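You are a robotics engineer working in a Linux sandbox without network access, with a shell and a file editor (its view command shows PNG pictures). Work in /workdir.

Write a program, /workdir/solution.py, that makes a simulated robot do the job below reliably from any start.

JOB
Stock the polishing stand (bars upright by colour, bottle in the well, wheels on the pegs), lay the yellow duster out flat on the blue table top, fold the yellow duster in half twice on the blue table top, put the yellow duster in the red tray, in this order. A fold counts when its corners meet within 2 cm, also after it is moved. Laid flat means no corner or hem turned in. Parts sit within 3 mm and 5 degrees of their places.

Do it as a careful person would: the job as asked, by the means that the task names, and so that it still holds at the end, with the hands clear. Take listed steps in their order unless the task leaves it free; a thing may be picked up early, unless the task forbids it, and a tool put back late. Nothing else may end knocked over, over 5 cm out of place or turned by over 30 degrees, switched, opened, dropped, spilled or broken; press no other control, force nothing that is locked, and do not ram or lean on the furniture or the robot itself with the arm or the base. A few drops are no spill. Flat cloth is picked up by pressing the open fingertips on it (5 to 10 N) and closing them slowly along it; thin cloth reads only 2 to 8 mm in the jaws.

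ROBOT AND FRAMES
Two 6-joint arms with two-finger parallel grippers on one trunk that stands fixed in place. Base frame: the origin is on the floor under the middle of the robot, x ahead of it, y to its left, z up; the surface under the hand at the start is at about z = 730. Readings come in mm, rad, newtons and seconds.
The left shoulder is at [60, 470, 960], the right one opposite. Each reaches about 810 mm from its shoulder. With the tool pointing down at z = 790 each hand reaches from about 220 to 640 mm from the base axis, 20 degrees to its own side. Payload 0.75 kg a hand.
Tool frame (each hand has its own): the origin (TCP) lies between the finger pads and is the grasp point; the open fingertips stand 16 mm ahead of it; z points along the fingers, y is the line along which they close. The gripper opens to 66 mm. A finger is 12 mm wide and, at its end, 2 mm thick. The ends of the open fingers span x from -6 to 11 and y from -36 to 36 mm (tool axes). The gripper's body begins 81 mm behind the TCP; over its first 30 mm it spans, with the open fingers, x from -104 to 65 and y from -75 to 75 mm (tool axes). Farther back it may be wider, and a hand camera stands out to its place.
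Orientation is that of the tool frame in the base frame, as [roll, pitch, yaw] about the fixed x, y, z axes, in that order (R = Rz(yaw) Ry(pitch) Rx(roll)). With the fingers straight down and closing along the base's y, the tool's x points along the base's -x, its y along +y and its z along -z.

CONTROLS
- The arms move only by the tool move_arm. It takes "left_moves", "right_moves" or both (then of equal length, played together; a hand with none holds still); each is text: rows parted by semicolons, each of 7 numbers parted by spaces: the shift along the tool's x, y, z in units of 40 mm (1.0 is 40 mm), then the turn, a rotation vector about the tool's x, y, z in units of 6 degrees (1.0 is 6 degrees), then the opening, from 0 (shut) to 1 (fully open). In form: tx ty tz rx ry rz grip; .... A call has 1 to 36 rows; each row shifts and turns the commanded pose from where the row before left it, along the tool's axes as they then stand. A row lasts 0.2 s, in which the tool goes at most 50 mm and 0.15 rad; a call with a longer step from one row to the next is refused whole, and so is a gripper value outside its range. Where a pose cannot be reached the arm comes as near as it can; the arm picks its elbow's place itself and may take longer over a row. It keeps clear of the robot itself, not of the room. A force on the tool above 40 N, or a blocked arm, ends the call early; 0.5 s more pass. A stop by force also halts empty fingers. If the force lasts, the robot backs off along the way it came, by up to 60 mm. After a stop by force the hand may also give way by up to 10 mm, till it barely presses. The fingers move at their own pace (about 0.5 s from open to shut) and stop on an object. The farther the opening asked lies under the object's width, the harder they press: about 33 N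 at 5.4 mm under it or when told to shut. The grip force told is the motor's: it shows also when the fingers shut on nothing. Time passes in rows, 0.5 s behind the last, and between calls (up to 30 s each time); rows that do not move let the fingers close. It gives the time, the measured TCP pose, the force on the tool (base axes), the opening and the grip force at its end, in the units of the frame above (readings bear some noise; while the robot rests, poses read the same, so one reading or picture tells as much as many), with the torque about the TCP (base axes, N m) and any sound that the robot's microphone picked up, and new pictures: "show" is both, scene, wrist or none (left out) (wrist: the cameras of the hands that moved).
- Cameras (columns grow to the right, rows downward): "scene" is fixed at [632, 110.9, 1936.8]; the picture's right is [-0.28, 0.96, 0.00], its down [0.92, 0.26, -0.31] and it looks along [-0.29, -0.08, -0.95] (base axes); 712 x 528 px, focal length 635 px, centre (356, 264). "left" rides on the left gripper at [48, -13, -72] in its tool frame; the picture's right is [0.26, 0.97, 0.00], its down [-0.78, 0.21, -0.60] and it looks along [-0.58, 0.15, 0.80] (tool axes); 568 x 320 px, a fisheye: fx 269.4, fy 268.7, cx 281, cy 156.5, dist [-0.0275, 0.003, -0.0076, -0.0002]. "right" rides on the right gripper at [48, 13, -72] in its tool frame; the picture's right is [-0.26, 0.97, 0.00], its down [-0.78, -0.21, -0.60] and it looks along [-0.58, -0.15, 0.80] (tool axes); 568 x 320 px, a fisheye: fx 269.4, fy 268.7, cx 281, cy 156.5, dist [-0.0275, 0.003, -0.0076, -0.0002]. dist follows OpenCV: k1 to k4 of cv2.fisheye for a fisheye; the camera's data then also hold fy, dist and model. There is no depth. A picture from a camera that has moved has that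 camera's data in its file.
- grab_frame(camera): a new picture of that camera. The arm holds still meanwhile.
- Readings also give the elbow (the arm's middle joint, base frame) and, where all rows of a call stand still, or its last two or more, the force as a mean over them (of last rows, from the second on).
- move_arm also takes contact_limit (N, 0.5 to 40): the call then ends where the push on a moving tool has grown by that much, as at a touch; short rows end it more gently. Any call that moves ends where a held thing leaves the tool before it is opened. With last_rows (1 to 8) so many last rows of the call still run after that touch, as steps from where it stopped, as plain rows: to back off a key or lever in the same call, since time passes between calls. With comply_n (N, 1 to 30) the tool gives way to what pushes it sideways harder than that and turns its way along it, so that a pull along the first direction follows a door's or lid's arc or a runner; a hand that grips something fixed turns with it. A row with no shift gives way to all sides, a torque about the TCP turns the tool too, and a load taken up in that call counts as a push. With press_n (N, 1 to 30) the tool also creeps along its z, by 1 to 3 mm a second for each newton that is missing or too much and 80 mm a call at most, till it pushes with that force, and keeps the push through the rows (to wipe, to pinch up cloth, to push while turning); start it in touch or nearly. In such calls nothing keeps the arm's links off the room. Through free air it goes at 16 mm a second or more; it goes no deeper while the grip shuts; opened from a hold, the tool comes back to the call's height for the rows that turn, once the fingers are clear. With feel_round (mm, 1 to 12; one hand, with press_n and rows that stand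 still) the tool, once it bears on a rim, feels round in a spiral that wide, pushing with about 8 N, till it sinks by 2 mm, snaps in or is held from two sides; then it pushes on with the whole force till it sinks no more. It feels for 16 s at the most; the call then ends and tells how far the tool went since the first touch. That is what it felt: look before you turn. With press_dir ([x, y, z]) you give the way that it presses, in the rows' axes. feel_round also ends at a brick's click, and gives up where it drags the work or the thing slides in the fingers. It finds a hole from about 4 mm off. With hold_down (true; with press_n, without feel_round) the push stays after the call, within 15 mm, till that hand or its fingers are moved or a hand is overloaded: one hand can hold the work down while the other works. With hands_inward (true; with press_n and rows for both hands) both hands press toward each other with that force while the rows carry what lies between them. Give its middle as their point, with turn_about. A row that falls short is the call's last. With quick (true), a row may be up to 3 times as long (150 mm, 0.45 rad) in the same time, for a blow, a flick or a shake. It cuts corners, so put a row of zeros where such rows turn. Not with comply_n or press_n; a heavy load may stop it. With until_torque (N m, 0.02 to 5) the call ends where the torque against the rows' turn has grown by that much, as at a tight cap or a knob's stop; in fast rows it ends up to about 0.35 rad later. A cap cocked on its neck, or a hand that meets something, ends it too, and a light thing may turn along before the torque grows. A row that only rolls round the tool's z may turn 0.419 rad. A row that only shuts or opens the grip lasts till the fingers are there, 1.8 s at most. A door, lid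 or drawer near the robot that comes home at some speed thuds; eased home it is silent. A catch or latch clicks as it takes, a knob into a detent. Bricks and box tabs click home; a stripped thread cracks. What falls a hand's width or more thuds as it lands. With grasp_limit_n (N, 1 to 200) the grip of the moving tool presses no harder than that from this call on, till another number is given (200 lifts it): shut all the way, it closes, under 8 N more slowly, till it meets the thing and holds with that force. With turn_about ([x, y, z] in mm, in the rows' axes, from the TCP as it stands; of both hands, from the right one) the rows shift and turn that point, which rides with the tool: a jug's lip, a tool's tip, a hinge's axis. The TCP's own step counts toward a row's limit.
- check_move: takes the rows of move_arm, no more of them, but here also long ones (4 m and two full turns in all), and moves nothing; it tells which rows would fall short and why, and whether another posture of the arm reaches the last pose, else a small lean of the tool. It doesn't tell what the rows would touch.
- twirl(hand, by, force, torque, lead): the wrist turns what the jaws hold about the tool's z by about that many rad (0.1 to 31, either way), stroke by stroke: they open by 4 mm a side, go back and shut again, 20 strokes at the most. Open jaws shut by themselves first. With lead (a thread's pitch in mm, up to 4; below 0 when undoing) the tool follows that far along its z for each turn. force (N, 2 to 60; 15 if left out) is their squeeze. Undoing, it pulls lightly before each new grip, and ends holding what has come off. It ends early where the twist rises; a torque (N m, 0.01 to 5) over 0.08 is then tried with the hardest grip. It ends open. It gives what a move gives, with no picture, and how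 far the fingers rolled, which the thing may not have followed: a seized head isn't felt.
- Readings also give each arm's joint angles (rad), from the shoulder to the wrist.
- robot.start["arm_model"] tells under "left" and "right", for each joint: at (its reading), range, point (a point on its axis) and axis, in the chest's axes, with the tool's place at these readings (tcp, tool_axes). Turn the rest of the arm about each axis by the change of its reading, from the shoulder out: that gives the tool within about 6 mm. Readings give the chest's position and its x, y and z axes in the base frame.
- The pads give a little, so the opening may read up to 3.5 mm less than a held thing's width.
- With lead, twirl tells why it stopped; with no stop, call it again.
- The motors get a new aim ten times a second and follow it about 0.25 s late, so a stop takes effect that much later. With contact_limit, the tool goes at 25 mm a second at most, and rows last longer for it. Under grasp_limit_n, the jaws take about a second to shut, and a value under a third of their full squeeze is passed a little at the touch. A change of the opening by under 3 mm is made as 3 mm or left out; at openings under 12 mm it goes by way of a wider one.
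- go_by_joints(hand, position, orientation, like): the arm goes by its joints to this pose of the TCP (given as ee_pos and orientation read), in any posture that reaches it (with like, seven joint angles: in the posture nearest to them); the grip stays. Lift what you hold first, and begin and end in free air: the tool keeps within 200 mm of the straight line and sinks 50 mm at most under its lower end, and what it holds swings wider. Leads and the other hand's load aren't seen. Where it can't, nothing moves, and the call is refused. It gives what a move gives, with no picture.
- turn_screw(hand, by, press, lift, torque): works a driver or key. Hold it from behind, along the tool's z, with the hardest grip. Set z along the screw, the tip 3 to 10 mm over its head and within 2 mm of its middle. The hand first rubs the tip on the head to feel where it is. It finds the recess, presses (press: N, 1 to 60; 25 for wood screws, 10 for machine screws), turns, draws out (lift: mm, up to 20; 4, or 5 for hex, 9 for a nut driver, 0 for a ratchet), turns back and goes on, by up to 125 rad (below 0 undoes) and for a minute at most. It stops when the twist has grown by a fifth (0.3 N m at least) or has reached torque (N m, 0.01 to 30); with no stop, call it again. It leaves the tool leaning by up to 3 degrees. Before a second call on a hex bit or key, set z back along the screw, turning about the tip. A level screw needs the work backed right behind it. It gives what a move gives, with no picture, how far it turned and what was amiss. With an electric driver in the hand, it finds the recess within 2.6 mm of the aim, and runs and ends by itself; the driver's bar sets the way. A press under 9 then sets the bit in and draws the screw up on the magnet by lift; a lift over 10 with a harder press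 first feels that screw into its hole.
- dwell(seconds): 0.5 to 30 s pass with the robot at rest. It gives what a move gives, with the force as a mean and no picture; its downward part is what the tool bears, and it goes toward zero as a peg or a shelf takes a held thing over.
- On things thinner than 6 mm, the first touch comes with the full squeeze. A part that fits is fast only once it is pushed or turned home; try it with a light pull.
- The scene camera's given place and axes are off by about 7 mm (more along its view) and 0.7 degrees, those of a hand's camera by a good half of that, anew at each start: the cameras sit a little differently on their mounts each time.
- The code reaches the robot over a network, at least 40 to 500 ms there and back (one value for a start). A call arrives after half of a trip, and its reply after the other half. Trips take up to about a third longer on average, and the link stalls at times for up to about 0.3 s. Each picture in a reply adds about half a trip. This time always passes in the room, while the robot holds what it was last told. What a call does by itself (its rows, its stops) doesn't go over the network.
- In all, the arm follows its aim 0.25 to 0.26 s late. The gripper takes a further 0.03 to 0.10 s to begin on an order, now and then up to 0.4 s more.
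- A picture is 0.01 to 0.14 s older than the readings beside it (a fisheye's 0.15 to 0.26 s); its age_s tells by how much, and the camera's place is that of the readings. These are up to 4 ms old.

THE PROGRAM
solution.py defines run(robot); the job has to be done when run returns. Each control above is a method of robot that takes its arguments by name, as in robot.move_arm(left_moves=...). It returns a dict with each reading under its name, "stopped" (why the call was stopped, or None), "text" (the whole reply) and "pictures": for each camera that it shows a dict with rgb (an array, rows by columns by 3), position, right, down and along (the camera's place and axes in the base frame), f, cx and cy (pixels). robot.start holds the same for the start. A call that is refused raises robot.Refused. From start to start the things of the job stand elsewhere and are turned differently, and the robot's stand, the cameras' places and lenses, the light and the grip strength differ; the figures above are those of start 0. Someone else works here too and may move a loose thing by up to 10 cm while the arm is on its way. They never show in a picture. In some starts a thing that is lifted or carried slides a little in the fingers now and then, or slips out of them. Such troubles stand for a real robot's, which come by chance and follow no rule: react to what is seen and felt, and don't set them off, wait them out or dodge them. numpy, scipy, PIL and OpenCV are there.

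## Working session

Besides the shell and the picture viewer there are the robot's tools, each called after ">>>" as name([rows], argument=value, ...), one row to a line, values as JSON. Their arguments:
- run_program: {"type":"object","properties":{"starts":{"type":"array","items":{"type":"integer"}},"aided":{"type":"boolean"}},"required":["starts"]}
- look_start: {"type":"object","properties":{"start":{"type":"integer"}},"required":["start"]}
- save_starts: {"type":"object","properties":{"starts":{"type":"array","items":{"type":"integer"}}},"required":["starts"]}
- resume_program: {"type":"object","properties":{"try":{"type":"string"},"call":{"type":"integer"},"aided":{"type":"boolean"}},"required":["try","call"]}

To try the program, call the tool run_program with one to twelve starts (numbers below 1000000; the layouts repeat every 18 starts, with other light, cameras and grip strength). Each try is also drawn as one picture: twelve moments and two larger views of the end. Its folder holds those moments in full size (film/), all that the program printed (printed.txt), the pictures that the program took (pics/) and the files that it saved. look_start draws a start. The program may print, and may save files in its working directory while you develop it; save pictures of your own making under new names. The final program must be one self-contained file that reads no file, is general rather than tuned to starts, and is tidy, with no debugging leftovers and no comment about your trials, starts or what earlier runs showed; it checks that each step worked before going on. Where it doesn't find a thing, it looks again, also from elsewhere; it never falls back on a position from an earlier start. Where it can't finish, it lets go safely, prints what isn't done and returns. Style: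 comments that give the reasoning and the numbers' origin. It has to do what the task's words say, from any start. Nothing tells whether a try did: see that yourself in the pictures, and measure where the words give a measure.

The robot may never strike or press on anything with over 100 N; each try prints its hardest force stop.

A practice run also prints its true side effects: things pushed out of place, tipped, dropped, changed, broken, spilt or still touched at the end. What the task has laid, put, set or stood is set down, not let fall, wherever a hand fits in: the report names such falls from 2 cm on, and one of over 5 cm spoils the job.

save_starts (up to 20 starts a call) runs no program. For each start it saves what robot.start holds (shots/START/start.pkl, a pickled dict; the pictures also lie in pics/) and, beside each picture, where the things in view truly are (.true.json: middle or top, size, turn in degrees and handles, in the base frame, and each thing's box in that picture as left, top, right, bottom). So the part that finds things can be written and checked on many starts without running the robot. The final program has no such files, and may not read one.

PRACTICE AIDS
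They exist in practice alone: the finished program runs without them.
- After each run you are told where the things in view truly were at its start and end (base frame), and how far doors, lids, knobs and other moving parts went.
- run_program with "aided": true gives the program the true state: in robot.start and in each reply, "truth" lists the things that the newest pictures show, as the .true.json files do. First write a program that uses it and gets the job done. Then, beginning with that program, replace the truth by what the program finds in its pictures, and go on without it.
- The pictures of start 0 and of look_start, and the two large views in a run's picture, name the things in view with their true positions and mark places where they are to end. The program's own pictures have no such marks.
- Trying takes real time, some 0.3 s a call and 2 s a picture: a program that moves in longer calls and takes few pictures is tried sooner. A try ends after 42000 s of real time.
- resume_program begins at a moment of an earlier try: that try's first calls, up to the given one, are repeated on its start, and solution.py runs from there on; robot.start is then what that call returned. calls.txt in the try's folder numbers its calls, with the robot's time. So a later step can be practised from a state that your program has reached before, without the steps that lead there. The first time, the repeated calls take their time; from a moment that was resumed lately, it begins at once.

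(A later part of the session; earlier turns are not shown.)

```bash
cd /workdir/dev && cat > t108.py <<'E'
from dry import *
w=restore('/workdir/runs/162_start89/ck360.pkl'); c=cloth_in(load('/workdir/runs/162_start89/v360.pkl'))
bp=w.best_pair
def spy(L,R):
    for n,o in (('L',L),('R',R)):
        print(n,[(round(k,1),round(heading_of(p)/DEG),round(np.arcsin(p.R[:2,2]@rot_z(heading_of(p))[:2,0])/DEG)) for k,p in o], o[0][1](PINCH))
    print(hands_gaps([p for _,p in L],[p for _,p in R]).round())
    r=bp(L,R); print(r); raise SystemExit
w.best_pair=spy
w.fold_first(c)
E
python3 t108.py; grep -n "pressed" ../runs/162_start89/out.txt | tail -5 | cut -c1-200
```

```text
L [(np.float64(1.3), 92, -30), (np.float64(0.3), 92, -24), (np.float64(0.1), 92, -18), (np.float64(-0.2), 92, -12), (np.float64(-0.4), 92, -6), (np.float64(-0.5), 92, 0), (np.float64(-0.4), 92, 6), (np.float64(-0.2), 92, 12), (np.float64(0.1), 92, 18), (np.float64(0.3), 92, 24), (np.float64(0.5), 92, 30), (np.float64(0.8), 92, 36), (np.float64(0.6), -88, -36), (np.float64(0.4), -88, -30), (np.float64(0.1), -88, -24), (np.float64(-0.1), -88, -18), (np.float64(-0.3), -88, -12), (np.float64(-0.5), -88, -6), (np.float64(-0.7), -88, 0), (np.float64(-0.5), -88, 6), (np.float64(-0.3), -88, 12), (np.float64(-0.1), -88, 18), (np.float64(0.1), -88, 24), (np.float64(0.4), -88, 30), (np.float64(0.9), -88, 36)] [416.7 352.5 730. ]
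R [(np.float64(1.7), -88, -36)] [425.8  89.3 730. ]
[[232.]
 [222.]
 [212.]
 [202.]
 [193.]
 [185.]
 [172.]
 [155.]
 [143.]
 [131.]
 [106.]
 [ 87.]
 [ 20.]
 [ 47.]
 [ 61.]
 [ 83.]
 [103.]
 [118.]
 [134.]
 [150.]
 [166.]
 [181.]
 [196.]
 [211.]
 [223.]]
None
5:[364 941s 10w] pressed left [412.5 352.3 732.6] [ 1.  -0.7  2.6] [-5.4  1.9  8.7] heading -88.02 lean 0.00
6:[368 952s 30w] pressed right [420.6  89.5 736.2] [1.4 4.6 6.1] [-6.5 -6.6  9.1] heading 91.98 lean 36.00
```

```bash
cd /workdir/dev && sed -i 's/w.fold_first(view(360,np.r_\[w.bed-b0,0\],2))/w.fold_first(view(360,np.r_[w.bed-b0-(6,4),0],2))/' t95.py && timeout 500 python3 t95.py 2>&1 | grep -v "scoop\|overhang\|grip\|laid" | cut -c1-230
```

```text
T (493, 230)
   pinched both 2.50 2.50
   run 155.00
  F1 l72/0.51 l60/0.46 l59/0.43 r59/0.34 r29/0.15 r24/0.09 l54/0.42 r19/0.08 l63/0.49 r40/0.14 l64/0.51 r48/0.03 l19/0.39 r53/0.05 l19/0.34 r29/0.10 l17/0.23 r31/0.08
  F2 l66/0.63 l7/0.55 l4/0.57 l7/0.13 l40/0.15 l30/0.08
  TR l64/0.52 l14/0.54 l13/0.53 l14/0.50 l7/0.41 l1/0.41
T (493, 80)
   pinched both 2.50 2.50
   run 230.00
  F1 l66/0.49 l59/0.54 l58/0.52 r79/0.35 r62/0.26 r59/0.24 l54/0.50 r60/0.23 l63/0.57 r77/0.28 l46/0.34 r80/0.23 l19/0.41 r91/0.13 l19/0.45 r66/0.20 l17/0.38 r40/0.24
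  F2 l66/0.48 l7/0.58 l4/0.59 l7/0.14 l103/0.17 l83/0.08
  TR l64/0.43 l14/0.46 l13/0.45 l14/0.42 l7/0.43 l1/0.52
T (442, 30)
   pinched both 2.50 2.50
   run 230.00
  F1 l65/0.48 l59/0.47 l58/0.45 r61/0.44 r38/0.39 r30/0.37 l54/0.44 r25/0.36 l62/0.50 r51/0.42 l23/0.41 r53/0.23 l21/0.44 r59/0.20 l20/0.46 r41/0.36 l12/0.41 r12/0.39
  F2 l66/0.38 l7/0.48 l4/0.49 l7/0.16 l116/0.18 l95/0.09
  TR l64/0.36 l14/0.47 l13/0.46 l14/0.42 l7/0.43 l1/0.63
T (442, 130)
   pinched both 2.50 2.50
   run 230.00
  F1 l68/0.49 l60/0.54 l59/0.52 r58/0.20 r38/0.11 r30/0.10 l54/0.50 r25/0.09 l63/0.57 r51/0.14 l23/0.57 r55/0.14 l21/0.40 r56/0.15 l20/0.35 r31/0.20 l12/0.26 r12/0.23
  F2 l66/0.45 l7/0.47 l4/0.49 l7/0.15 l67/0.17 l46/0.09
  TR l64/0.40 l14/0.56 l13/0.54 l14/0.50 l7/0.52 l1/0.60
T (393, 30)
   pinched both 2.50 2.50
   run 194.75
  F1 l65/0.48 l59/0.47 l58/0.45 r32/0.45 r29/0.40 r26/0.38 l54/0.44 r19/0.37 l62/0.50 r38/0.43 l19/0.51 r29/0.30 l16/0.50 r33/0.23 l21/0.46 r41/0.35 l12/0.41 r12/0.30
  F2 l66/0.38 l7/0.48 l4/0.49 l7/0.16 l110/0.18 l92/0.09
  TR l66/0.36 l16/0.47 l13/0.46 l14/0.42 l7/0.43 l1/0.54
T (393, 80)
   pinched both 2.50 2.50
   run 194.75
  F1 l66/0.49 l60/0.55 l58/0.53 r31/0.39 r28/0.29 r26/0.27 l54/0.51 r19/0.26 l63/0.58 r37/0.32 l19/0.59 r34/0.26 l16/0.44 r38/0.15 l21/0.41 r41/0.23 l12/0.34 r12/0.26
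  F2 l66/0.41 l7/0.47 l4/0.50 l7/0.15 l85/0.17 l64/0.08
  TR l66/0.38 l16/0.52 l13/0.51 l14/0.47 l7/0.48 l1/0.56
```

```bash
cd /workdir && python3 - <<'E'
def sub(f,a,b,n=1):
    s=open(f).read(); assert s.count(a)==n,(f,a,s.count(a)); open(f,'w').write(s.replace(a,b))
H='src/60_hands.py'; D='src/70_duster.py'; F='src/80_fold.py'; C='src/55_cloth.py'
sub(F,'K = dict(side=69, over=3, dR=-2, low=20, spy=False)  # dbg','K = dict(spy=False)  # dbg')
sub(F,'K["side"]','STRIP_HALF',2)
sub(F,'''OVERHANG = 29.0 ''','''STRIP_HALF = HALF / 2 - 4               # from the doubled duster's open edge to its middle line; the fold's bend takes the rest
OVERHANG = 29.0 ''')
sub(F,'''        radius, goal = HALF - depth + K["dR"], at(hinge - (HALF - depth + K["over"]) * left, K["low"])
''','''        # The arc is 2 mm slack, lest it drag the lower half, and ends 3 mm far, since the end creeps back as it is let go.
        radius, goal = HALF - depth - 2, at(hinge - (HALF - depth + 3) * left, 20)
''')
sub(F,'CREST = 26.0','CREST = 28.0')
E
python3 build.py && wc solution.py && ./b.sh main_g
```

```text
  2557  17383 136099 solution.py
```

>>> run_program(starts=[162,163,164,165,166,168,169,170,172,174,176,179], aided=true)

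```text
start 162: the program ran to its end; ended at 710 s after 318 calls; force stops 0; side effects: none; picture: runs/166_start162/film.png
truly, at the start (base frame, mm): compound bar middle [380.0, -221.0, 766.0], turned -118.0 degrees; compound bar middle [386.0, -277.0, 766.0], turned 44.0 degrees; compound bar middle [316.0, 28.0, 766.0], turned 109.0 degrees; felt wheel middle [332.0, -69.0, 739.0], turned 58.0 degrees; felt wheel middle [305.0, -216.0, 739.0], turned 76.0 degrees; felt wheel middle [303.0, -331.0, 739.0], turned 110.0 degrees; polish bottle middle [433.0, -381.0, 770.0], turned -48.0 degrees; yellow duster middle [505.0, 97.0, 750.0], its own corners [[527.0, 59.0, 731.0], [508.0, -37.0, 733.0], [458.0, 104.0, 799.0], [561.0, 197.0, 731.0]], 30% lying open; blue table top top [493.0, 80.0, 730.0], turned 90.0 degrees; red tray top [450.0, 375.0, 734.0], turned 90.0 degrees
truly, at the end (base frame, mm): compound bar middle [562.0, -142.0, 774.0], turned 91.0 degrees; compound bar middle [563.0, -202.0, 774.0], turned 90.0 degrees; compound bar middle [562.0, -262.0, 774.0], turned 89.0 degrees; felt wheel middle [500.0, -230.0, 747.0], turned 19.0 degrees; felt wheel middle [500.0, -145.0, 747.0], turned 44.0 degrees; felt wheel middle [500.0, -314.0, 747.0], turned 100.0 degrees; polish bottle middle [561.0, -330.0, 778.0], turned -24.0 degrees; yellow duster middle [412.0, 84.0, 733.0], its own corners [[326.0, -49.0, 733.0], [287.0, 232.0, 737.0], [559.0, 225.0, 740.0], [518.0, -40.0, 731.0]], 88% lying open; blue table top top [493.0, 80.0, 730.0], turned 90.0 degrees; red tray top [450.0, 375.0, 734.0], turned 90.0 degrees; brown spares box left lid wing middle [332.0, -685.0, 731.0], turned to 0.0 degrees (shut 90.0, open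 0.0); white tray middle [192.0, 682.0, 740.0], turned 0.0 degrees; brown spares box lid flap middle [428.0, -587.0, 731.0], turned to 0.0 degrees (shut 90.0, open 0.0); brown spares box lid middle [428.0, -688.0, 731.0], turned to 0.0 degrees (shut 90.0, open 0.0); brown spares box left back ear middle [322.0, -795.0, 731.0], turned to 0.0 degrees (shut 90.0, open 0.0); clothes brush middle [202.0, 870.0, 778.0], turned 14.0 degrees
truly, parts that move: brown spares box left lid wing turns from 90 (shut) to 0 (open) degrees: 0 at the start, 0 to 0 on the way, 0 at the end; brown spares box lid flap turns from 90 (shut) to 0 (open) degrees: 0 at the start, 0 to 0 on the way, 0 at the end; brown spares box lid turns from 90 (shut) to 0 (open) degrees: 0 at the start, 0 to 0 on the way, 0 at the end; brown spares box left back ear turns from 90 (shut) to 0 (open) degrees: 0 at the start, 0 to 0 on the way, 0 at the end; brown spares box right lid wing turns from 90 (shut) to 0 (open) degrees: 0 at the start, 0 to 0 on the way, 0 at the end; brown spares box back wall turns from 90 (shut) to 0 (open) degrees: -0 at the start, -0 to -0 on the way, -0 at the end

start 163: the program ran to its end; ended at 744 s after 327 calls; force stops 0; side effects: none; picture: runs/166_start163/film.png
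truly, at the start (base frame, mm): compound bar middle [346.0, -251.0, 766.0], turned -25.0 degrees; compound bar middle [393.0, -380.0, 766.0], turned -12.0 degrees; compound bar middle [450.0, -95.0, 766.0], turned 85.0 degrees; felt wheel middle [331.0, -138.0, 739.0], turned 109.0 degrees; felt wheel middle [269.0, -234.0, 739.0], turned -90.0 degrees; felt wheel middle [272.0, -318.0, 739.0], turned 6.0 degrees; polish bottle middle [459.0, -450.0, 770.0], turned 62.0 degrees; yellow duster middle [494.0, 43.0, 746.0], its own corners [[521.0, 17.0, 731.0], [486.0, -81.0, 769.0], [434.0, 42.0, 763.0], [547.0, 149.0, 731.0]], 29% lying open; blue table top top [442.0, 30.0, 730.0], turned 90.0 degrees; red tray top [400.0, 325.0, 734.0], turned 90.0 degrees; red tray middle [400.0, 325.0, 742.0], turned -90.0 degrees
truly, at the end (base frame, mm): compound bar middle [513.0, -192.0, 774.0], turned -90.0 degrees; compound bar middle [513.0, -253.0, 774.0], turned 90.0 degrees; compound bar middle [512.0, -311.0, 774.0], turned 91.0 degrees; felt wheel middle [450.0, -364.0, 747.0], turned 80.0 degrees; felt wheel middle [450.0, -280.0, 747.0], turned -89.0 degrees; felt wheel middle [450.0, -196.0, 747.0], turned 20.0 degrees; polish bottle middle [510.0, -381.0, 778.0], turned 111.0 degrees; yellow duster middle [398.0, 323.0, 738.0], its own corners [[462.0, 251.0, 752.0], [465.0, 257.0, 735.0], [470.0, 255.0, 737.0], [464.0, 253.0, 752.0]], 25% lying open; blue table top top [442.0, 30.0, 730.0], turned 90.0 degrees; red tray top [400.0, 325.0, 734.0], turned 90.0 degrees; brown spares box left lid wing middle [282.0, -735.0, 731.0], turned to 0.0 degrees (shut 90.0, open 0.0); brown spares box lid flap middle [378.0, -637.0, 731.0], turned to 0.0 degrees (shut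 90.0, open 0.0); white tray middle [142.0, 632.0, 740.0], turned 0.0 degrees; brown spares box lid middle [378.0, -738.0, 731.0], turned to 0.0 degrees (shut 90.0, open 0.0); brown spares box left back ear middle [272.0, -845.0, 731.0], turned to 0.0 degrees (shut 90.0, open 0.0); brown spares box right lid wing middle [474.0, -735.0, 731.0], turned to 0.0 degrees (shut 90.0, open 0.0)
truly, parts that move: brown spares box left lid wing turns from 90 (shut) to 0 (open) degrees: 0 at the start, 0 to 0 on the way, 0 at the end; brown spares box lid flap turns from 90 (shut) to 0 (open) degrees: 0 at the start, 0 to 0 on the way, 0 at the end; brown spares box lid turns from 90 (shut) to 0 (open) degrees: 0 at the start, 0 to 0 on the way, 0 at the end; brown spares box left back ear turns from 90 (shut) to 0 (open) degrees: 0 at the start, 0 to 0 on the way, 0 at the end; brown spares box right lid wing turns from 90 (shut) to 0 (open) degrees: 0 at the start, 0 to 0 on the way, 0 at the end; brown spares box back wall turns from 90 (shut) to 0 (open) degrees: -0 at the start, -0 to -0 on the way, -0 at the end; brown spares box left side turns from 90 (shut) to 0 (open) degrees: 0 at the start, 0 to 0 on the way, 0 at the end; brown spares box right back ear turns from 90 (shut) to 0 (open) degrees: 0 at the start, 0 to 0 on the way, 0 at the end

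start 164: the program ran to its end; ended at 701 s after 292 calls; force stops 0; side effects: none; picture: runs/166_start164/film.png
truly, at the start (base frame, mm): compound bar middle [365.0, -97.0, 766.0], turned -58.0 degrees; compound bar middle [350.0, -277.0, 766.0], turned -146.0 degrees; compound bar middle [358.0, 100.0, 766.0], turned -93.0 degrees; felt wheel middle [356.0, 11.0, 739.0], turned 157.0 degrees; felt wheel middle [262.0, -129.0, 739.0], turned -120.0 degrees; felt wheel middle [262.0, -318.0, 739.0], turned -33.0 degrees; polish bottle middle [355.0, -344.0, 770.0], turned -60.0 degrees; yellow duster middle [482.0, 165.0, 745.0], its own corners [[507.0, 137.0, 731.0], [481.0, 27.0, 754.0], [413.0, 162.0, 759.0], [507.0, 285.0, 731.0]], 32% lying open; blue table top top [442.0, 130.0, 730.0], turned 90.0 degrees; red tray top [400.0, 425.0, 734.0], turned 90.0 degrees; red tray middle [400.0, 425.0, 742.0], turned -90.0 degrees
truly, at the end (base frame, mm): compound bar middle [512.0, -92.0, 774.0], turned -90.0 degrees; compound bar middle [513.0, -151.0, 774.0], turned -90.0 degrees; compound bar middle [513.0, -213.0, 774.0], turned -90.0 degrees; felt wheel middle [450.0, -180.0, 747.0], turned 120.0 degrees; felt wheel middle [450.0, -264.0, 747.0], turned -102.0 degrees; felt wheel middle [450.0, -96.0, 747.0], turned 120.0 degrees; polish bottle middle [511.0, -280.0, 778.0], turned -17.0 degrees; yellow duster middle [380.0, 108.0, 734.0], its own corners [[362.0, 257.0, 738.0], [388.0, -2.0, 732.0], [290.0, -46.0, 733.0], [279.0, 241.0, 743.0]], 59% lying open; blue table top top [442.0, 130.0, 730.0], turned 90.0 degrees; red tray top [400.0, 425.0, 734.0], turned 90.0 degrees; brown spares box left lid wing middle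 [282.0, -635.0, 731.0], turned to 0.0 degrees (shut 90.0, open 0.0); brown spares box lid middle [378.0, -638.0, 731.0], turned to 0.0 degrees (shut 90.0, open 0.0); brown spares box left back ear middle [272.0, -745.0, 731.0], turned to 0.0 degrees (shut 90.0, open 0.0); brown spares box lid flap middle [378.0, -537.0, 731.0], turned to 0.0 degrees (shut 90.0, open 0.0); brown spares box back wall middle [378.0, -745.0, 731.0], turned to -0.0 degrees (shut 90.0, open 0.0); white tray middle [142.0, 732.0, 740.0], turned 0.0 degrees
truly, parts that move: brown spares box left lid wing turns from 90 (shut) to 0 (open) degrees: 0 at the start, 0 to 0 on the way, 0 at the end; brown spares box lid turns from 90 (shut) to 0 (open) degrees: 0 at the start, 0 to 0 on the way, 0 at the end; brown spares box left back ear turns from 90 (shut) to 0 (open) degrees: 0 at the start, 0 to 0 on the way, 0 at the end; brown spares box lid flap turns from 90 (shut) to 0 (open) degrees: 0 at the start, 0 to 0 on the way, 0 at the end; brown spares box back wall turns from 90 (shut) to 0 (open) degrees: -0 at the start, -0 to -0 on the way, -0 at the end; brown spares box right lid wing turns from 90 (shut) to 0 (open) degrees: 0 at the start, 0 to 0 on the way, 0 at the end; brown spares box left side turns from 90 (shut) to 0 (open) degrees: 0 at the start, 0 to 0 on the way, 0 at the end; brown spares box right back ear turns from 90 (shut) to 0 (open) degrees: 0 at the start, 0 to 0 on the way, 0 at the end

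start 165: the program ran to its end; ended at 729 s after 322 calls; force stops 0; side effects: none; picture: runs/166_start165/film.png
truly, at the start (base frame, mm): compound bar middle [408.0, 40.0, 766.0], turned 84.0 degrees; compound bar middle [397.0, -142.0, 766.0], turned -137.0 degrees; compound bar middle [400.0, 148.0, 766.0], turned -72.0 degrees; felt wheel middle [334.0, 76.0, 739.0], turned -101.0 degrees; felt wheel middle [392.0, -36.0, 739.0], turned 82.0 degrees; felt wheel middle [315.0, -138.0, 739.0], turned 66.0 degrees; polish bottle middle [335.0, -211.0, 770.0], turned -4.0 degrees; yellow duster middle [527.0, 267.0, 745.0], its own corners [[549.0, 228.0, 731.0], [515.0, 124.0, 733.0], [478.0, 260.0, 764.0], [602.0, 371.0, 731.0]], 30% lying open; blue table top top [493.0, 230.0, 730.0], turned 90.0 degrees; red tray top [450.0, 525.0, 734.0], turned 90.0 degrees; red tray middle [450.0, 525.0, 742.0], turned -90.0 degrees
truly, at the end (base frame, mm): compound bar middle [563.0, 8.0, 774.0], turned 90.0 degrees; compound bar middle [562.0, -52.0, 774.0], turned 91.0 degrees; compound bar middle [563.0, -111.0, 774.0], turned -90.0 degrees; felt wheel middle [500.0, -164.0, 747.0], turned -134.0 degrees; felt wheel middle [500.0, 4.0, 747.0], turned 103.0 degrees; felt wheel middle [500.0, -80.0, 747.0], turned 30.0 degrees; polish bottle middle [561.0, -180.0, 778.0], turned 4.0 degrees; yellow duster middle [414.0, 217.0, 732.0], its own corners [[552.0, 61.0, 731.0], [566.0, 351.0, 731.0], [279.0, 364.0, 738.0], [294.0, 110.0, 734.0]], 98% lying open; blue table top top [493.0, 230.0, 730.0], turned 90.0 degrees; red tray top [450.0, 525.0, 734.0], turned 90.0 degrees; brown spares box left back ear middle [322.0, -645.0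, 731.0], turned to 0.0 degrees (shut 90.0, open 0.0); brown spares box left lid wing middle [332.0, -535.0, 731.0], turned to 0.0 degrees (shut 90.0, open 0.0); brown spares box left side middle [321.0, -757.0, 731.0], turned to 0.0 degrees (shut 90.0, open 0.0); brown spares box back wall middle [428.0, -645.0, 731.0], turned to -0.0 degrees (shut 90.0, open 0.0); red tray middle [450.0, 525.0, 742.0], turned -90.0 degrees; brown spares box lid middle [428.0, -538.0, 731.0], turned to 0.0 degrees (shut 90.0, open 0.0)
truly, parts that move: brown spares box left back ear turns from 90 (shut) to 0 (open) degrees: 0 at the start, 0 to 0 on the way, 0 at the end; brown spares box left lid wing turns from 90 (shut) to 0 (open) degrees: 0 at the start, 0 to 0 on the way, 0 at the end; brown spares box left side turns from 90 (shut) to 0 (open) degrees: 0 at the start, 0 to 0 on the way, 0 at the end; brown spares box back wall turns from 90 (shut) to 0 (open) degrees: -0 at the start, -0 to -0 on the way, -0 at the end; brown spares box lid turns from 90 (shut) to 0 (open) degrees: 0 at the start, 0 to 0 on the way, 0 at the end; brown spares box lid flap turns from 90 (shut) to 0 (open) degrees: 0 at the start, 0 to 0 on the way, 0 at the end; brown spares box right lid wing turns from 90 (shut) to 0 (open) degrees: 0 at the start, 0 to 0 on the way, 0 at the end; brown spares box right back ear turns from 90 (shut) to 0 (open) degrees: 0 at the start, 0 to 0 on the way, 0 at the end

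start 166: the program ran to its end; ended at 697 s after 313 calls; force stops 0; side effects: none; picture: runs/166_start166/film.png
truly, at the start (base frame, mm): compound bar middle [313.0, -194.0, 766.0], turned -53.0 degrees; compound bar middle [411.0, -242.0, 766.0], turned 65.0 degrees; compound bar middle [345.0, 22.0, 766.0], turned -35.0 degrees; felt wheel middle [321.0, -43.0, 739.0], turned -92.0 degrees; felt wheel middle [394.0, -141.0, 739.0], turned 127.0 degrees; felt wheel middle [308.0, -267.0, 739.0], turned -152.0 degrees; polish bottle middle [435.0, -299.0, 770.0], turned -135.0 degrees; yellow duster middle [404.0, 155.0, 745.0], its own corners [[432.0, 129.0, 731.0], [417.0, 13.0, 736.0], [339.0, 176.0, 763.0], [452.0, 263.0, 731.0]], 30% lying open; blue table top top [492.0, 130.0, 730.0], turned 90.0 degrees; red tray top [450.0, 425.0, 734.0], turned 90.0 degrees; red tray middle [450.0, 425.0, 742.0], turned -90.0 degrees
truly, at the end (base frame, mm): compound bar middle [563.0, -92.0, 774.0], turned 90.0 degrees; compound bar middle [562.0, -151.0, 774.0], turned -90.0 degrees; compound bar middle [563.0, -212.0, 774.0], turned 90.0 degrees; felt wheel middle [499.0, -180.0, 747.0], turned -128.0 degrees; felt wheel middle [501.0, -264.0, 747.0], turned 98.0 degrees; felt wheel middle [500.0, -96.0, 747.0], turned -171.0 degrees; polish bottle middle [560.0, -280.0, 778.0], turned -127.0 degrees; yellow duster middle [415.0, 125.0, 732.0], its own corners [[274.0, -12.0, 731.0], [273.0, 266.0, 731.0], [562.0, 269.0, 731.0], [555.0, -22.0, 731.0]], 98% lying open; blue table top top [492.0, 130.0, 730.0], turned 90.0 degrees; red tray top [450.0, 425.0, 734.0], turned 90.0 degrees; brown spares box left lid wing middle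 [332.0, -635.0, 731.0], turned to 0.0 degrees (shut 90.0, open 0.0); white tray middle [192.0, 732.0, 740.0], turned 0.0 degrees; brown spares box left back ear middle [322.0, -745.0, 731.0], turned to 0.0 degrees (shut 90.0, open 0.0); brown spares box lid middle [428.0, -638.0, 731.0], turned to 0.0 degrees (shut 90.0, open 0.0); brown spares box lid flap middle [428.0, -536.0, 731.0], turned to 0.0 degrees (shut 90.0, open 0.0); brown spares box back wall middle [428.0, -745.0, 731.0], turned to -0.0 degrees (shut 90.0, open 0.0)
truly, parts that move: brown spares box left lid wing turns from 90 (shut) to 0 (open) degrees: 0 at the start, 0 to 0 on the way, 0 at the end; brown spares box left back ear turns from 90 (shut) to 0 (open) degrees: 0 at the start, 0 to 0 on the way, 0 at the end; brown spares box lid turns from 90 (shut) to 0 (open) degrees: 0 at the start, 0 to 0 on the way, 0 at the end; brown spares box lid flap turns from 90 (shut) to 0 (open) degrees: 0 at the start, 0 to 0 on the way, 0 at the end; brown spares box back wall turns from 90 (shut) to 0 (open) degrees: -0 at the start, -0 to -0 on the way, -0 at the end; brown spares box right lid wing turns from 90 (shut) to 0 (open) degrees: 0 at the start, 0 to 0 on the way, 0 at the end; brown spares box left side turns from 90 (shut) to 0 (open) degrees: 0 at the start, 0 to 0 on the way, 0 at the end

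start 168: the program ran to its end; ended at 808 s after 325 calls; force stops 0; side effects: none; picture: runs/166_start168/film.png
truly, at the start (base frame, mm): compound bar middle [270.0, -117.0, 766.0], turned 112.0 degrees; compound bar middle [383.0, -219.0, 766.0], turned -3.0 degrees; compound bar middle [321.0, 54.0, 766.0], turned -34.0 degrees; felt wheel middle [253.0, 27.0, 739.0], turned -88.0 degrees; felt wheel middle [255.0, -198.0, 739.0], turned 69.0 degrees; felt wheel middle [274.0, -278.0, 739.0], turned 18.0 degrees; polish bottle middle [344.0, -304.0, 770.0], turned 123.0 degrees; yellow duster middle [466.0, 169.0, 747.0], its own corners [[489.0, 138.0, 731.0], [419.0, 59.0, 762.0], [417.0, 203.0, 785.0], [535.0, 276.0, 731.0]], 24% lying open; blue table top top [442.0, 130.0, 730.0], turned 90.0 degrees; red tray top [400.0, 425.0, 734.0], turned 90.0 degrees; red tray middle [400.0, 425.0, 742.0], turned -90.0 degrees
truly, at the end (base frame, mm): compound bar middle [512.0, -91.0, 774.0], turned 89.0 degrees; compound bar middle [511.0, -152.0, 774.0], turned 90.0 degrees; compound bar middle [238.0, 203.0, 741.0], turned -130.0 degrees; felt wheel middle [450.0, -180.0, 747.0], turned -78.0 degrees; felt wheel middle [450.0, -96.0, 747.0], turned 81.0 degrees; felt wheel middle [451.0, -264.0, 747.0], turned 11.0 degrees; polish bottle middle [510.0, -279.0, 778.0], turned 108.0 degrees; yellow duster middle [407.0, 129.0, 734.0], its own corners [[559.0, -5.0, 731.0], [533.0, 280.0, 744.0], [292.0, 259.0, 731.0], [298.0, 39.0, 731.0]], 87% lying open; blue table top top [442.0, 130.0, 730.0], turned 90.0 degrees; red tray top [400.0, 425.0, 734.0], turned 90.0 degrees; brown spares box left lid wing middle [282.0, -635.0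, 731.0], turned to 0.0 degrees (shut 90.0, open 0.0); brown spares box lid middle [378.0, -638.0, 731.0], turned to 0.0 degrees (shut 90.0, open 0.0); brown spares box left back ear middle [272.0, -745.0, 731.0], turned to 0.0 degrees (shut 90.0, open 0.0); brown spares box lid flap middle [378.0, -537.0, 731.0], turned to 0.0 degrees (shut 90.0, open 0.0); brown spares box back wall middle [378.0, -745.0, 731.0], turned to -0.0 degrees (shut 90.0, open 0.0); brown spares box right lid wing middle [474.0, -635.0, 731.0], turned to 0.0 degrees (shut 90.0, open 0.0)
truly, parts that move: brown spares box left lid wing turns from 90 (shut) to 0 (open) degrees: 0 at the start, 0 to 0 on the way, 0 at the end; brown spares box lid turns from 90 (shut) to 0 (open) degrees: 0 at the start, 0 to 0 on the way, 0 at the end; brown spares box left back ear turns from 90 (shut) to 0 (open) degrees: 0 at the start, 0 to 0 on the way, 0 at the end; brown spares box lid flap turns from 90 (shut) to 0 (open) degrees: 0 at the start, 0 to 0 on the way, 0 at the end; brown spares box back wall turns from 90 (shut) to 0 (open) degrees: -0 at the start, -0 to -0 on the way, -0 at the end; brown spares box right lid wing turns from 90 (shut) to 0 (open) degrees: 0 at the start, 0 to 0 on the way, 0 at the end; brown spares box right back ear turns from 90 (shut) to 0 (open) degrees: 0 at the start, 0 to 0 on the way, 0 at the end; brown spares box right side turns from 90 (shut) to 0 (open) degrees: 0 at the start, 0 to 0 on the way, 0 at the end

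start 169: the program ran to its end; ended at 678 s after 327 calls; force stops 0; side effects: none; picture: runs/166_start169/film.png
truly, at the start (base frame, mm): compound bar middle [200.0, -67.0, 766.0], turned -53.0 degrees; compound bar middle [324.0, -287.0, 766.0], turned -116.0 degrees; compound bar middle [327.0, -80.0, 766.0], turned -99.0 degrees; felt wheel middle [246.0, 30.0, 739.0], turned -53.0 degrees; felt wheel middle [318.0, -196.0, 739.0], turned 88.0 degrees; felt wheel middle [236.0, -333.0, 739.0], turned 119.0 degrees; polish bottle middle [335.0, -372.0, 770.0], turned 44.0 degrees; yellow duster middle [428.0, 96.0, 746.0], its own corners [[445.0, 62.0, 731.0], [417.0, -46.0, 733.0], [407.0, 166.0, 766.0], [493.0, 189.0, 731.0]], 31% lying open; blue table top top [393.0, 80.0, 730.0], turned 90.0 degrees; red tray top [350.0, 375.0, 734.0], turned 90.0 degrees; brown spares box lid flap middle [328.0, -587.0, 731.0], turned to 0.0 degrees (shut 90.0, open 0.0); brown spares box right lid wing middle [424.0, -685.0, 731.0], turned to 0.0 degrees (shut 90.0, open 0.0); red tray middle [350.0, 375.0, 742.0], turned -90.0 degrees; brown spares box lid middle [328.0, -688.0, 731.0], turned to 0.0 degrees (shut 90.0, open 0.0); brown spares box right back ear middle [434.0, -795.0, 731.0], turned to 0.0 degrees (shut 90.0, open 0.0); brown spares box left lid wing middle [232.0, -685.0, 731.0], turned to 0.0 degrees (shut 90.0, open 0.0)
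truly, at the end (base frame, mm): compound bar middle [462.0, -142.0, 774.0], turned -90.0 degrees; compound bar middle [463.0, -201.0, 774.0], turned -90.0 degrees; compound bar middle [462.0, -261.0, 774.0], turned -90.0 degrees; felt wheel middle [400.0, -147.0, 747.0], turned -48.0 degrees; felt wheel middle [400.0, -230.0, 747.0], turned 54.0 degrees; felt wheel middle [400.0, -314.0, 747.0], turned -101.0 degrees; polish bottle middle [460.0, -330.0, 778.0], turned 74.0 degrees; yellow duster middle [381.0, 104.0, 736.0], its own corners [[445.0, 12.0, 731.0], [470.0, 202.0, 740.0], [440.0, 10.0, 740.0], [446.0, 13.0, 736.0]], 33% lying open; blue table top top [393.0, 80.0, 730.0], turned 90.0 degrees; red tray top [350.0, 370.0, 734.0], turned 90.0 degrees; brown spares box left lid wing middle [232.0, -685.0, 731.0], turned to 0.0 degrees (shut 90.0, open 0.0); brown spares box lid flap middle [328.0, -587.0, 731.0], turned to 0.0 degrees (shut 90.0, open 0.0); brown spares box lid middle [328.0, -688.0, 731.0], turned to 0.0 degrees (shut 90.0, open 0.0); brown spares box right lid wing middle [424.0, -685.0, 731.0], turned to 0.0 degrees (shut 90.0, open 0.0); brown spares box back wall middle [328.0, -795.0, 731.0], turned to -0.0 degrees (shut 90.0, open 0.0); brown spares box left back ear middle [222.0, -795.0, 731.0], turned to 0.0 degrees (shut 90.0, open 0.0)
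truly, parts that move: brown spares box lid flap turns from 90 (shut) to 0 (open) degrees: 0 at the start, 0 to 0 on the way, 0 at the end; brown spares box right lid wing turns from 90 (shut) to 0 (open) degrees: 0 at the start, 0 to 0 on the way, 0 at the end; brown spares box lid turns from 90 (shut) to 0 (open) degrees: 0 at the start, 0 to 0 on the way, 0 at the end; brown spares box right back ear turns from 90 (shut) to 0 (open) degrees: 0 at the start, 0 to 0 on the way, 0 at the end; brown spares box left lid wing turns from 90 (shut) to 0 (open) degrees: 0 at the start, 0 to 0 on the way, 0 at the end; brown spares box left back ear turns from 90 (shut) to 0 (open) degrees: 0 at the start, 0 to 0 on the way, 0 at the end; brown spares box back wall turns from 90 (shut) to 0 (open) degrees: -0 at the start, -0 to -0 on the way, -0 at the end

start 170: the program ran to its end; ended at 693 s after 323 calls; force stops 0; side effects: none; picture: runs/166_start170/film.png
truly, at the start (base frame, mm): compound bar middle [299.0, -40.0, 766.0], turned -81.0 degrees; compound bar middle [442.0, -165.0, 766.0], turned 36.0 degrees; compound bar middle [427.0, -28.0, 766.0], turned -56.0 degrees; felt wheel middle [317.0, 35.0, 739.0], turned 20.0 degrees; felt wheel middle [316.0, -105.0, 739.0], turned 102.0 degrees; felt wheel middle [308.0, -230.0, 739.0], turned 75.0 degrees; polish bottle middle [445.0, -232.0, 770.0], turned 38.0 degrees; yellow duster middle [460.0, 188.0, 746.0], its own corners [[466.0, 164.0, 731.0], [401.0, 97.0, 770.0], [427.0, 218.0, 760.0], [536.0, 281.0, 731.0]], 31% lying open; blue table top top [493.0, 180.0, 730.0], turned 90.0 degrees; red tray top [450.0, 475.0, 734.0], turned 90.0 degrees; red tray middle [450.0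, 475.0, 742.0], turned -90.0 degrees
truly, at the end (base frame, mm): compound bar middle [562.0, -41.0, 774.0], turned -90.0 degrees; compound bar middle [562.0, -102.0, 774.0], turned -91.0 degrees; compound bar middle [563.0, -161.0, 774.0], turned -90.0 degrees; felt wheel middle [500.0, -130.0, 747.0], turned -26.0 degrees; felt wheel middle [500.0, -214.0, 747.0], turned 62.0 degrees; felt wheel middle [500.0, -46.0, 747.0], turned 53.0 degrees; polish bottle middle [561.0, -230.0, 778.0], turned 39.0 degrees; yellow duster middle [458.0, 472.0, 739.0], its own corners [[527.0, 399.0, 755.0], [533.0, 411.0, 739.0], [534.0, 410.0, 737.0], [520.0, 419.0, 758.0]], 26% lying open; blue table top top [493.0, 180.0, 730.0], turned 90.0 degrees; red tray top [450.0, 474.0, 734.0], turned 90.0 degrees; brown spares box left back ear middle [322.0, -695.0, 731.0], turned to 0.0 degrees (shut 90.0, open 0.0); brown spares box left lid wing middle [332.0, -585.0, 731.0], turned to 0.0 degrees (shut 90.0, open 0.0); brown spares box lid middle [428.0, -588.0, 731.0], turned to 0.0 degrees (shut 90.0, open 0.0); white tray middle [192.0, 782.0, 740.0], turned 0.0 degrees; brown spares box back wall middle [428.0, -695.0, 731.0], turned to -0.0 degrees (shut 90.0, open 0.0); brown spares box left side middle [321.0, -807.0, 731.0], turned to 0.0 degrees (shut 90.0, open 0.0)
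truly, parts that move: brown spares box left back ear turns from 90 (shut) to 0 (open) degrees: 0 at the start, 0 to 0 on the way, 0 at the end; brown spares box left lid wing turns from 90 (shut) to 0 (open) degrees: 0 at the start, 0 to 0 on the way, 0 at the end; brown spares box lid turns from 90 (shut) to 0 (open) degrees: 0 at the start, 0 to 0 on the way, 0 at the end; brown spares box back wall turns from 90 (shut) to 0 (open) degrees: -0 at the start, -0 to -0 on the way, -0 at the end; brown spares box left side turns from 90 (shut) to 0 (open) degrees: 0 at the start, 0 to 0 on the way, 0 at the end; brown spares box lid flap turns from 90 (shut) to 0 (open) degrees: 0 at the start, 0 to 0 on the way, 0 at the end; brown spares box right lid wing turns from 90 (shut) to 0 (open) degrees: 0 at the start, 0 to 0 on the way, 0 at the end; brown spares box front wall turns from 90 (shut) to 0 (open) degrees: -0 at the start, -0 to -0 on the way, -0 at the end

start 172: the program ran to its end; ended at 687 s after 299 calls; force stops 0; side effects: none; picture: runs/166_start172/film.png
truly, at the start (base frame, mm): compound bar middle [349.0, -169.0, 766.0], turned 67.0 degrees; compound bar middle [390.0, -274.0, 766.0], turned -53.0 degrees; compound bar middle [391.0, -39.0, 766.0], turned -106.0 degrees; felt wheel middle [259.0, -108.0, 739.0], turned 2.0 degrees; felt wheel middle [256.0, -188.0, 739.0], turned 94.0 degrees; felt wheel middle [317.0, -275.0, 739.0], turned 72.0 degrees; polish bottle middle [299.0, -360.0, 770.0], turned -42.0 degrees; yellow duster middle [465.0, 96.0, 748.0], its own corners [[476.0, 79.0, 731.0], [472.0, -24.0, 731.0], [410.0, 77.0, 790.0], [485.0, 240.0, 731.0]], 27% lying open; blue table top top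 [442.0, 80.0, 730.0], turned 90.0 degrees; red tray top [400.0, 375.0, 734.0], turned 90.0 degrees
truly, at the end (base frame, mm): compound bar middle [513.0, -142.0, 774.0], turned 90.0 degrees; compound bar middle [511.0, -202.0, 774.0], turned 90.0 degrees; compound bar middle [512.0, -262.0, 774.0], turned -90.0 degrees; felt wheel middle [450.0, -230.0, 747.0], turned -12.0 degrees; felt wheel middle [450.0, -146.0, 747.0], turned 110.0 degrees; felt wheel middle [450.0, -313.0, 747.0], turned 38.0 degrees; polish bottle middle [511.0, -329.0, 778.0], turned -19.0 degrees; yellow duster middle [383.0, 105.0, 736.0], its own corners [[444.0, 24.0, 733.0], [441.0, 23.0, 731.0], [496.0, 179.0, 732.0], [433.0, 55.0, 747.0]], 33% lying open; blue table top top [442.0, 80.0, 730.0], turned 90.0 degrees; red tray top [400.0, 374.0, 734.0], turned 90.0 degrees; brown spares box left lid wing middle [282.0, -685.0, 731.0], turned to 0.0 degrees (shut 90.0, open 0.0); brown spares box lid flap middle [378.0, -586.0, 731.0], turned to 0.0 degrees (shut 90.0, open 0.0); brown spares box lid middle [378.0, -688.0, 731.0], turned to 0.0 degrees (shut 90.0, open 0.0); white tray middle [142.0, 682.0, 740.0], turned 0.0 degrees; brown spares box left back ear middle [272.0, -795.0, 731.0], turned to 0.0 degrees (shut 90.0, open 0.0); brown spares box back wall middle [378.0, -795.0, 731.0], turned to -0.0 degrees (shut 90.0, open 0.0)
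truly, parts that move: brown spares box left lid wing turns from 90 (shut) to 0 (open) degrees: 0 at the start, 0 to 0 on the way, 0 at the end; brown spares box lid flap turns from 90 (shut) to 0 (open) degrees: 0 at the start, 0 to 0 on the way, 0 at the end; brown spares box lid turns from 90 (shut) to 0 (open) degrees: 0 at the start, 0 to 0 on the way, 0 at the end; brown spares box left back ear turns from 90 (shut) to 0 (open) degrees: 0 at the start, 0 to 0 on the way, 0 at the end; brown spares box back wall turns from 90 (shut) to 0 (open) degrees: -0 at the start, -0 to -0 on the way, -0 at the end; brown spares box right lid wing turns from 90 (shut) to 0 (open) degrees: 0 at the start, 0 to 0 on the way, 0 at the end

start 174: the program ran to its end; ended at 767 s after 316 calls; force stops 0; side effects: none; picture: runs/166_start174/film.png
truly, at the start (base frame, mm): compound bar middle [317.0, -146.0, 766.0], turned -97.0 degrees; compound bar middle [318.0, -277.0, 766.0], turned -119.0 degrees; compound bar middle [337.0, -82.0, 766.0], turned 106.0 degrees; felt wheel middle [254.0, -140.0, 739.0], turned -4.0 degrees; felt wheel middle [236.0, -265.0, 739.0], turned 100.0 degrees; felt wheel middle [296.0, -342.0, 739.0], turned 86.0 degrees; polish bottle middle [274.0, -411.0, 770.0], turned 124.0 degrees; yellow duster middle [437.0, 41.0, 744.0], its own corners [[463.0, 10.0, 731.0], [443.0, -96.0, 733.0], [366.0, 31.0, 746.0], [494.0, 161.0, 731.0]], 28% lying open; blue table top top [393.0, 30.0, 730.0], turned 90.0 degrees; red tray top [350.0, 325.0, 734.0], turned 90.0 degrees; red tray middle [350.0, 325.0, 742.0], turned -90.0 degrees
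truly, at the end (base frame, mm): compound bar middle [463.0, -191.0, 774.0], turned -90.0 degrees; compound bar middle [462.0, -251.0, 774.0], turned -90.0 degrees; compound bar middle [461.0, -313.0, 774.0], turned 90.0 degrees; felt wheel middle [401.0, -364.0, 747.0], turned 110.0 degrees; felt wheel middle [400.0, -196.0, 747.0], turned -105.0 degrees; felt wheel middle [400.0, -279.0, 747.0], turned 75.0 degrees; polish bottle middle [461.0, -380.0, 778.0], turned 167.0 degrees; yellow duster middle [376.0, -19.0, 744.0], its own corners [[443.0, 97.0, 743.0], [391.0, -6.0, 731.0], [421.0, -109.0, 732.0], [398.0, -77.0, 731.0]], 29% lying open; blue table top top [393.0, 30.0, 730.0], turned 90.0 degrees; red tray top [350.0, 320.0, 734.0], turned 89.0 degrees; brown spares box lid flap middle [328.0, -637.0, 731.0], turned to 0.0 degrees (shut 90.0, open 0.0); brown spares box left lid wing middle [232.0, -735.0, 731.0], turned to 0.0 degrees (shut 90.0, open 0.0); brown spares box lid middle [328.0, -738.0, 731.0], turned to 0.0 degrees (shut 90.0, open 0.0); brown spares box right lid wing middle [424.0, -735.0, 731.0], turned to 0.0 degrees (shut 90.0, open 0.0); white tray middle [92.0, 632.0, 740.0], turned 0.0 degrees; brown spares box back wall middle [328.0, -845.0, 731.0], turned to -0.0 degrees (shut 90.0, open 0.0)
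truly, parts that move: brown spares box lid flap turns from 90 (shut) to 0 (open) degrees: 0 at the start, 0 to 0 on the way, 0 at the end; brown spares box left lid wing turns from 90 (shut) to 0 (open) degrees: 0 at the start, 0 to 0 on the way, 0 at the end; brown spares box lid turns from 90 (shut) to 0 (open) degrees: 0 at the start, 0 to 0 on the way, 0 at the end; brown spares box right lid wing turns from 90 (shut) to 0 (open) degrees: 0 at the start, 0 to 0 on the way, 0 at the end; brown spares box left back ear turns from 90 (shut) to 0 (open) degrees: 0 at the start, 0 to 0 on the way, 0 at the end; brown spares box back wall turns from 90 (shut) to 0 (open) degrees: -0 at the start, -0 to -0 on the way, -0 at the end; brown spares box right back ear turns from 90 (shut) to 0 (open) degrees: 0 at the start, 0 to 0 on the way, 0 at the end

start 176: the program ran to its end; ended at 798 s after 341 calls; force stops 0; side effects: none; picture: runs/166_start176/film.png
truly, at the start (base frame, mm): compound bar middle [445.0, 33.0, 766.0], turned 137.0 degrees; compound bar middle [444.0, -128.0, 766.0], turned -6.0 degrees; compound bar middle [417.0, -54.0, 766.0], turned -107.0 degrees; felt wheel middle [330.0, 157.0, 739.0], turned -156.0 degrees; felt wheel middle [351.0, -107.0, 739.0], turned -137.0 degrees; felt wheel middle [327.0, -242.0, 739.0], turned 165.0 degrees; polish bottle middle [398.0, -195.0, 770.0], turned 3.0 degrees; yellow duster middle [512.0, 187.0, 750.0], its own corners [[528.0, 154.0, 734.0], [502.0, 55.0, 733.0], [471.0, 215.0, 771.0], [568.0, 287.0, 731.0]], 30% lying open; blue table top top [492.0, 180.0, 730.0], turned 90.0 degrees; red tray top [450.0, 475.0, 734.0], turned 90.0 degrees; red tray middle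 [450.0, 475.0, 742.0], turned -90.0 degrees
truly, at the end (base frame, mm): compound bar middle [562.0, -42.0, 774.0], turned 91.0 degrees; compound bar middle [561.0, -102.0, 774.0], turned 90.0 degrees; compound bar middle [563.0, -162.0, 774.0], turned -90.0 degrees; felt wheel middle [500.0, -46.0, 747.0], turned 163.0 degrees; felt wheel middle [501.0, -214.0, 747.0], turned -169.0 degrees; felt wheel middle [500.0, -130.0, 747.0], turned 146.0 degrees; polish bottle middle [561.0, -230.0, 778.0], turned 27.0 degrees; yellow duster middle [448.0, 478.0, 739.0], its own corners [[527.0, 414.0, 738.0], [502.0, 413.0, 759.0], [511.0, 404.0, 741.0], [504.0, 401.0, 737.0]], 27% lying open; blue table top top [492.0, 180.0, 730.0], turned 90.0 degrees; red tray top [450.0, 475.0, 734.0], turned 90.0 degrees; brown spares box left back ear middle [322.0, -695.0, 731.0], turned to 0.0 degrees (shut 90.0, open 0.0); brown spares box left lid wing middle [332.0, -585.0, 731.0], turned to 0.0 degrees (shut 90.0, open 0.0); brown spares box lid middle [428.0, -588.0, 731.0], turned to 0.0 degrees (shut 90.0, open 0.0); white tray middle [192.0, 782.0, 740.0], turned 0.0 degrees; brown spares box back wall middle [428.0, -695.0, 731.0], turned to -0.0 degrees (shut 90.0, open 0.0); brown spares box left side middle [322.0, -807.0, 731.0], turned to 0.0 degrees (shut 90.0, open 0.0)
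truly, parts that move: brown spares box left back ear turns from 90 (shut) to 0 (open) degrees: 0 at the start, 0 to 0 on the way, 0 at the end; brown spares box left lid wing turns from 90 (shut) to 0 (open) degrees: 0 at the start, 0 to 0 on the way, 0 at the end; brown spares box lid turns from 90 (shut) to 0 (open) degrees: 0 at the start, 0 to 0 on the way, 0 at the end; brown spares box back wall turns from 90 (shut) to 0 (open) degrees: -0 at the start, -0 to -0 on the way, -0 at the end; brown spares box left side turns from 90 (shut) to 0 (open) degrees: 0 at the start, 0 to 0 on the way, 0 at the end; brown spares box lid flap turns from 90 (shut) to 0 (open) degrees: 0 at the start, 0 to 0 on the way, 0 at the end; brown spares box right lid wing turns from 90 (shut) to 0 (open) degrees: 0 at the start, 0 to 0 on the way, 0 at the end

start 179: the program ran to its end; ended at 709 s after 336 calls; force stops 0; side effects: none; picture: runs/166_start179/film.png
truly, at the start (base frame, mm): compound bar middle [407.0, -51.0, 766.0], turned -80.0 degrees; compound bar middle [421.0, -119.0, 766.0], turned -76.0 degrees; compound bar middle [377.0, 6.0, 766.0], turned -104.0 degrees; felt wheel middle [392.0, 130.0, 739.0], turned 67.0 degrees; felt wheel middle [311.0, -42.0, 739.0], turned -116.0 degrees; felt wheel middle [343.0, -187.0, 739.0], turned 129.0 degrees; polish bottle middle [435.0, -208.0, 770.0], turned -18.0 degrees; yellow duster middle [508.0, 230.0, 747.0], its own corners [[535.0, 212.0, 731.0], [530.0, 92.0, 731.0], [436.0, 222.0, 767.0], [556.0, 347.0, 731.0]], 30% lying open; blue table top top [492.0, 230.0, 730.0], turned 90.0 degrees; red tray top [450.0, 525.0, 734.0], turned 90.0 degrees; red tray middle [450.0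, 525.0, 742.0], turned -90.0 degrees
truly, at the end (base frame, mm): compound bar middle [562.0, 9.0, 774.0], turned 90.0 degrees; compound bar middle [563.0, -51.0, 774.0], turned -89.0 degrees; compound bar middle [562.0, -111.0, 774.0], turned -90.0 degrees; felt wheel middle [500.0, -163.0, 747.0], turned 11.0 degrees; felt wheel middle [500.0, 4.0, 747.0], turned -70.0 degrees; felt wheel middle [500.0, -80.0, 747.0], turned 109.0 degrees; polish bottle middle [561.0, -179.0, 778.0], turned -2.0 degrees; yellow duster middle [413.0, 196.0, 733.0], its own corners [[300.0, 178.0, 731.0], [526.0, 49.0, 740.0], [572.0, 324.0, 731.0], [279.0, 328.0, 731.0]], 85% lying open; blue table top top [492.0, 230.0, 730.0], turned 90.0 degrees; red tray top [450.0, 525.0, 734.0], turned 90.0 degrees; brown spares box left back ear middle [322.0, -645.0, 731.0], turned to 0.0 degrees (shut 90.0, open 0.0); brown spares box left lid wing middle [332.0, -535.0, 731.0], turned to 0.0 degrees (shut 90.0, open 0.0); brown spares box left side middle [322.0, -757.0, 731.0], turned to 0.0 degrees (shut 90.0, open 0.0); brown spares box back wall middle [428.0, -645.0, 731.0], turned to -0.0 degrees (shut 90.0, open 0.0); brown spares box lid middle [428.0, -538.0, 731.0], turned to 0.0 degrees (shut 90.0, open 0.0); brown spares box middle [428.0, -757.0, 731.0], turned 0.0 degrees
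truly, parts that move: brown spares box left back ear turns from 90 (shut) to 0 (open) degrees: 0 at the start, 0 to 0 on the way, 0 at the end; brown spares box left lid wing turns from 90 (shut) to 0 (open) degrees: 0 at the start, 0 to 0 on the way, 0 at the end; brown spares box left side turns from 90 (shut) to 0 (open) degrees: 0 at the start, 0 to 0 on the way, 0 at the end; brown spares box back wall turns from 90 (shut) to 0 (open) degrees: -0 at the start, -0 to -0 on the way, -0 at the end; brown spares box lid turns from 90 (shut) to 0 (open) degrees: 0 at the start, 0 to 0 on the way, 0 at the end; brown spares box lid flap turns from 90 (shut) to 0 (open) degrees: 0 at the start, 0 to 0 on the way, 0 at the end; brown spares box right lid wing turns from 90 (shut) to 0 (open) degrees: 0 at the start, 0 to 0 on the way, 0 at the end
```

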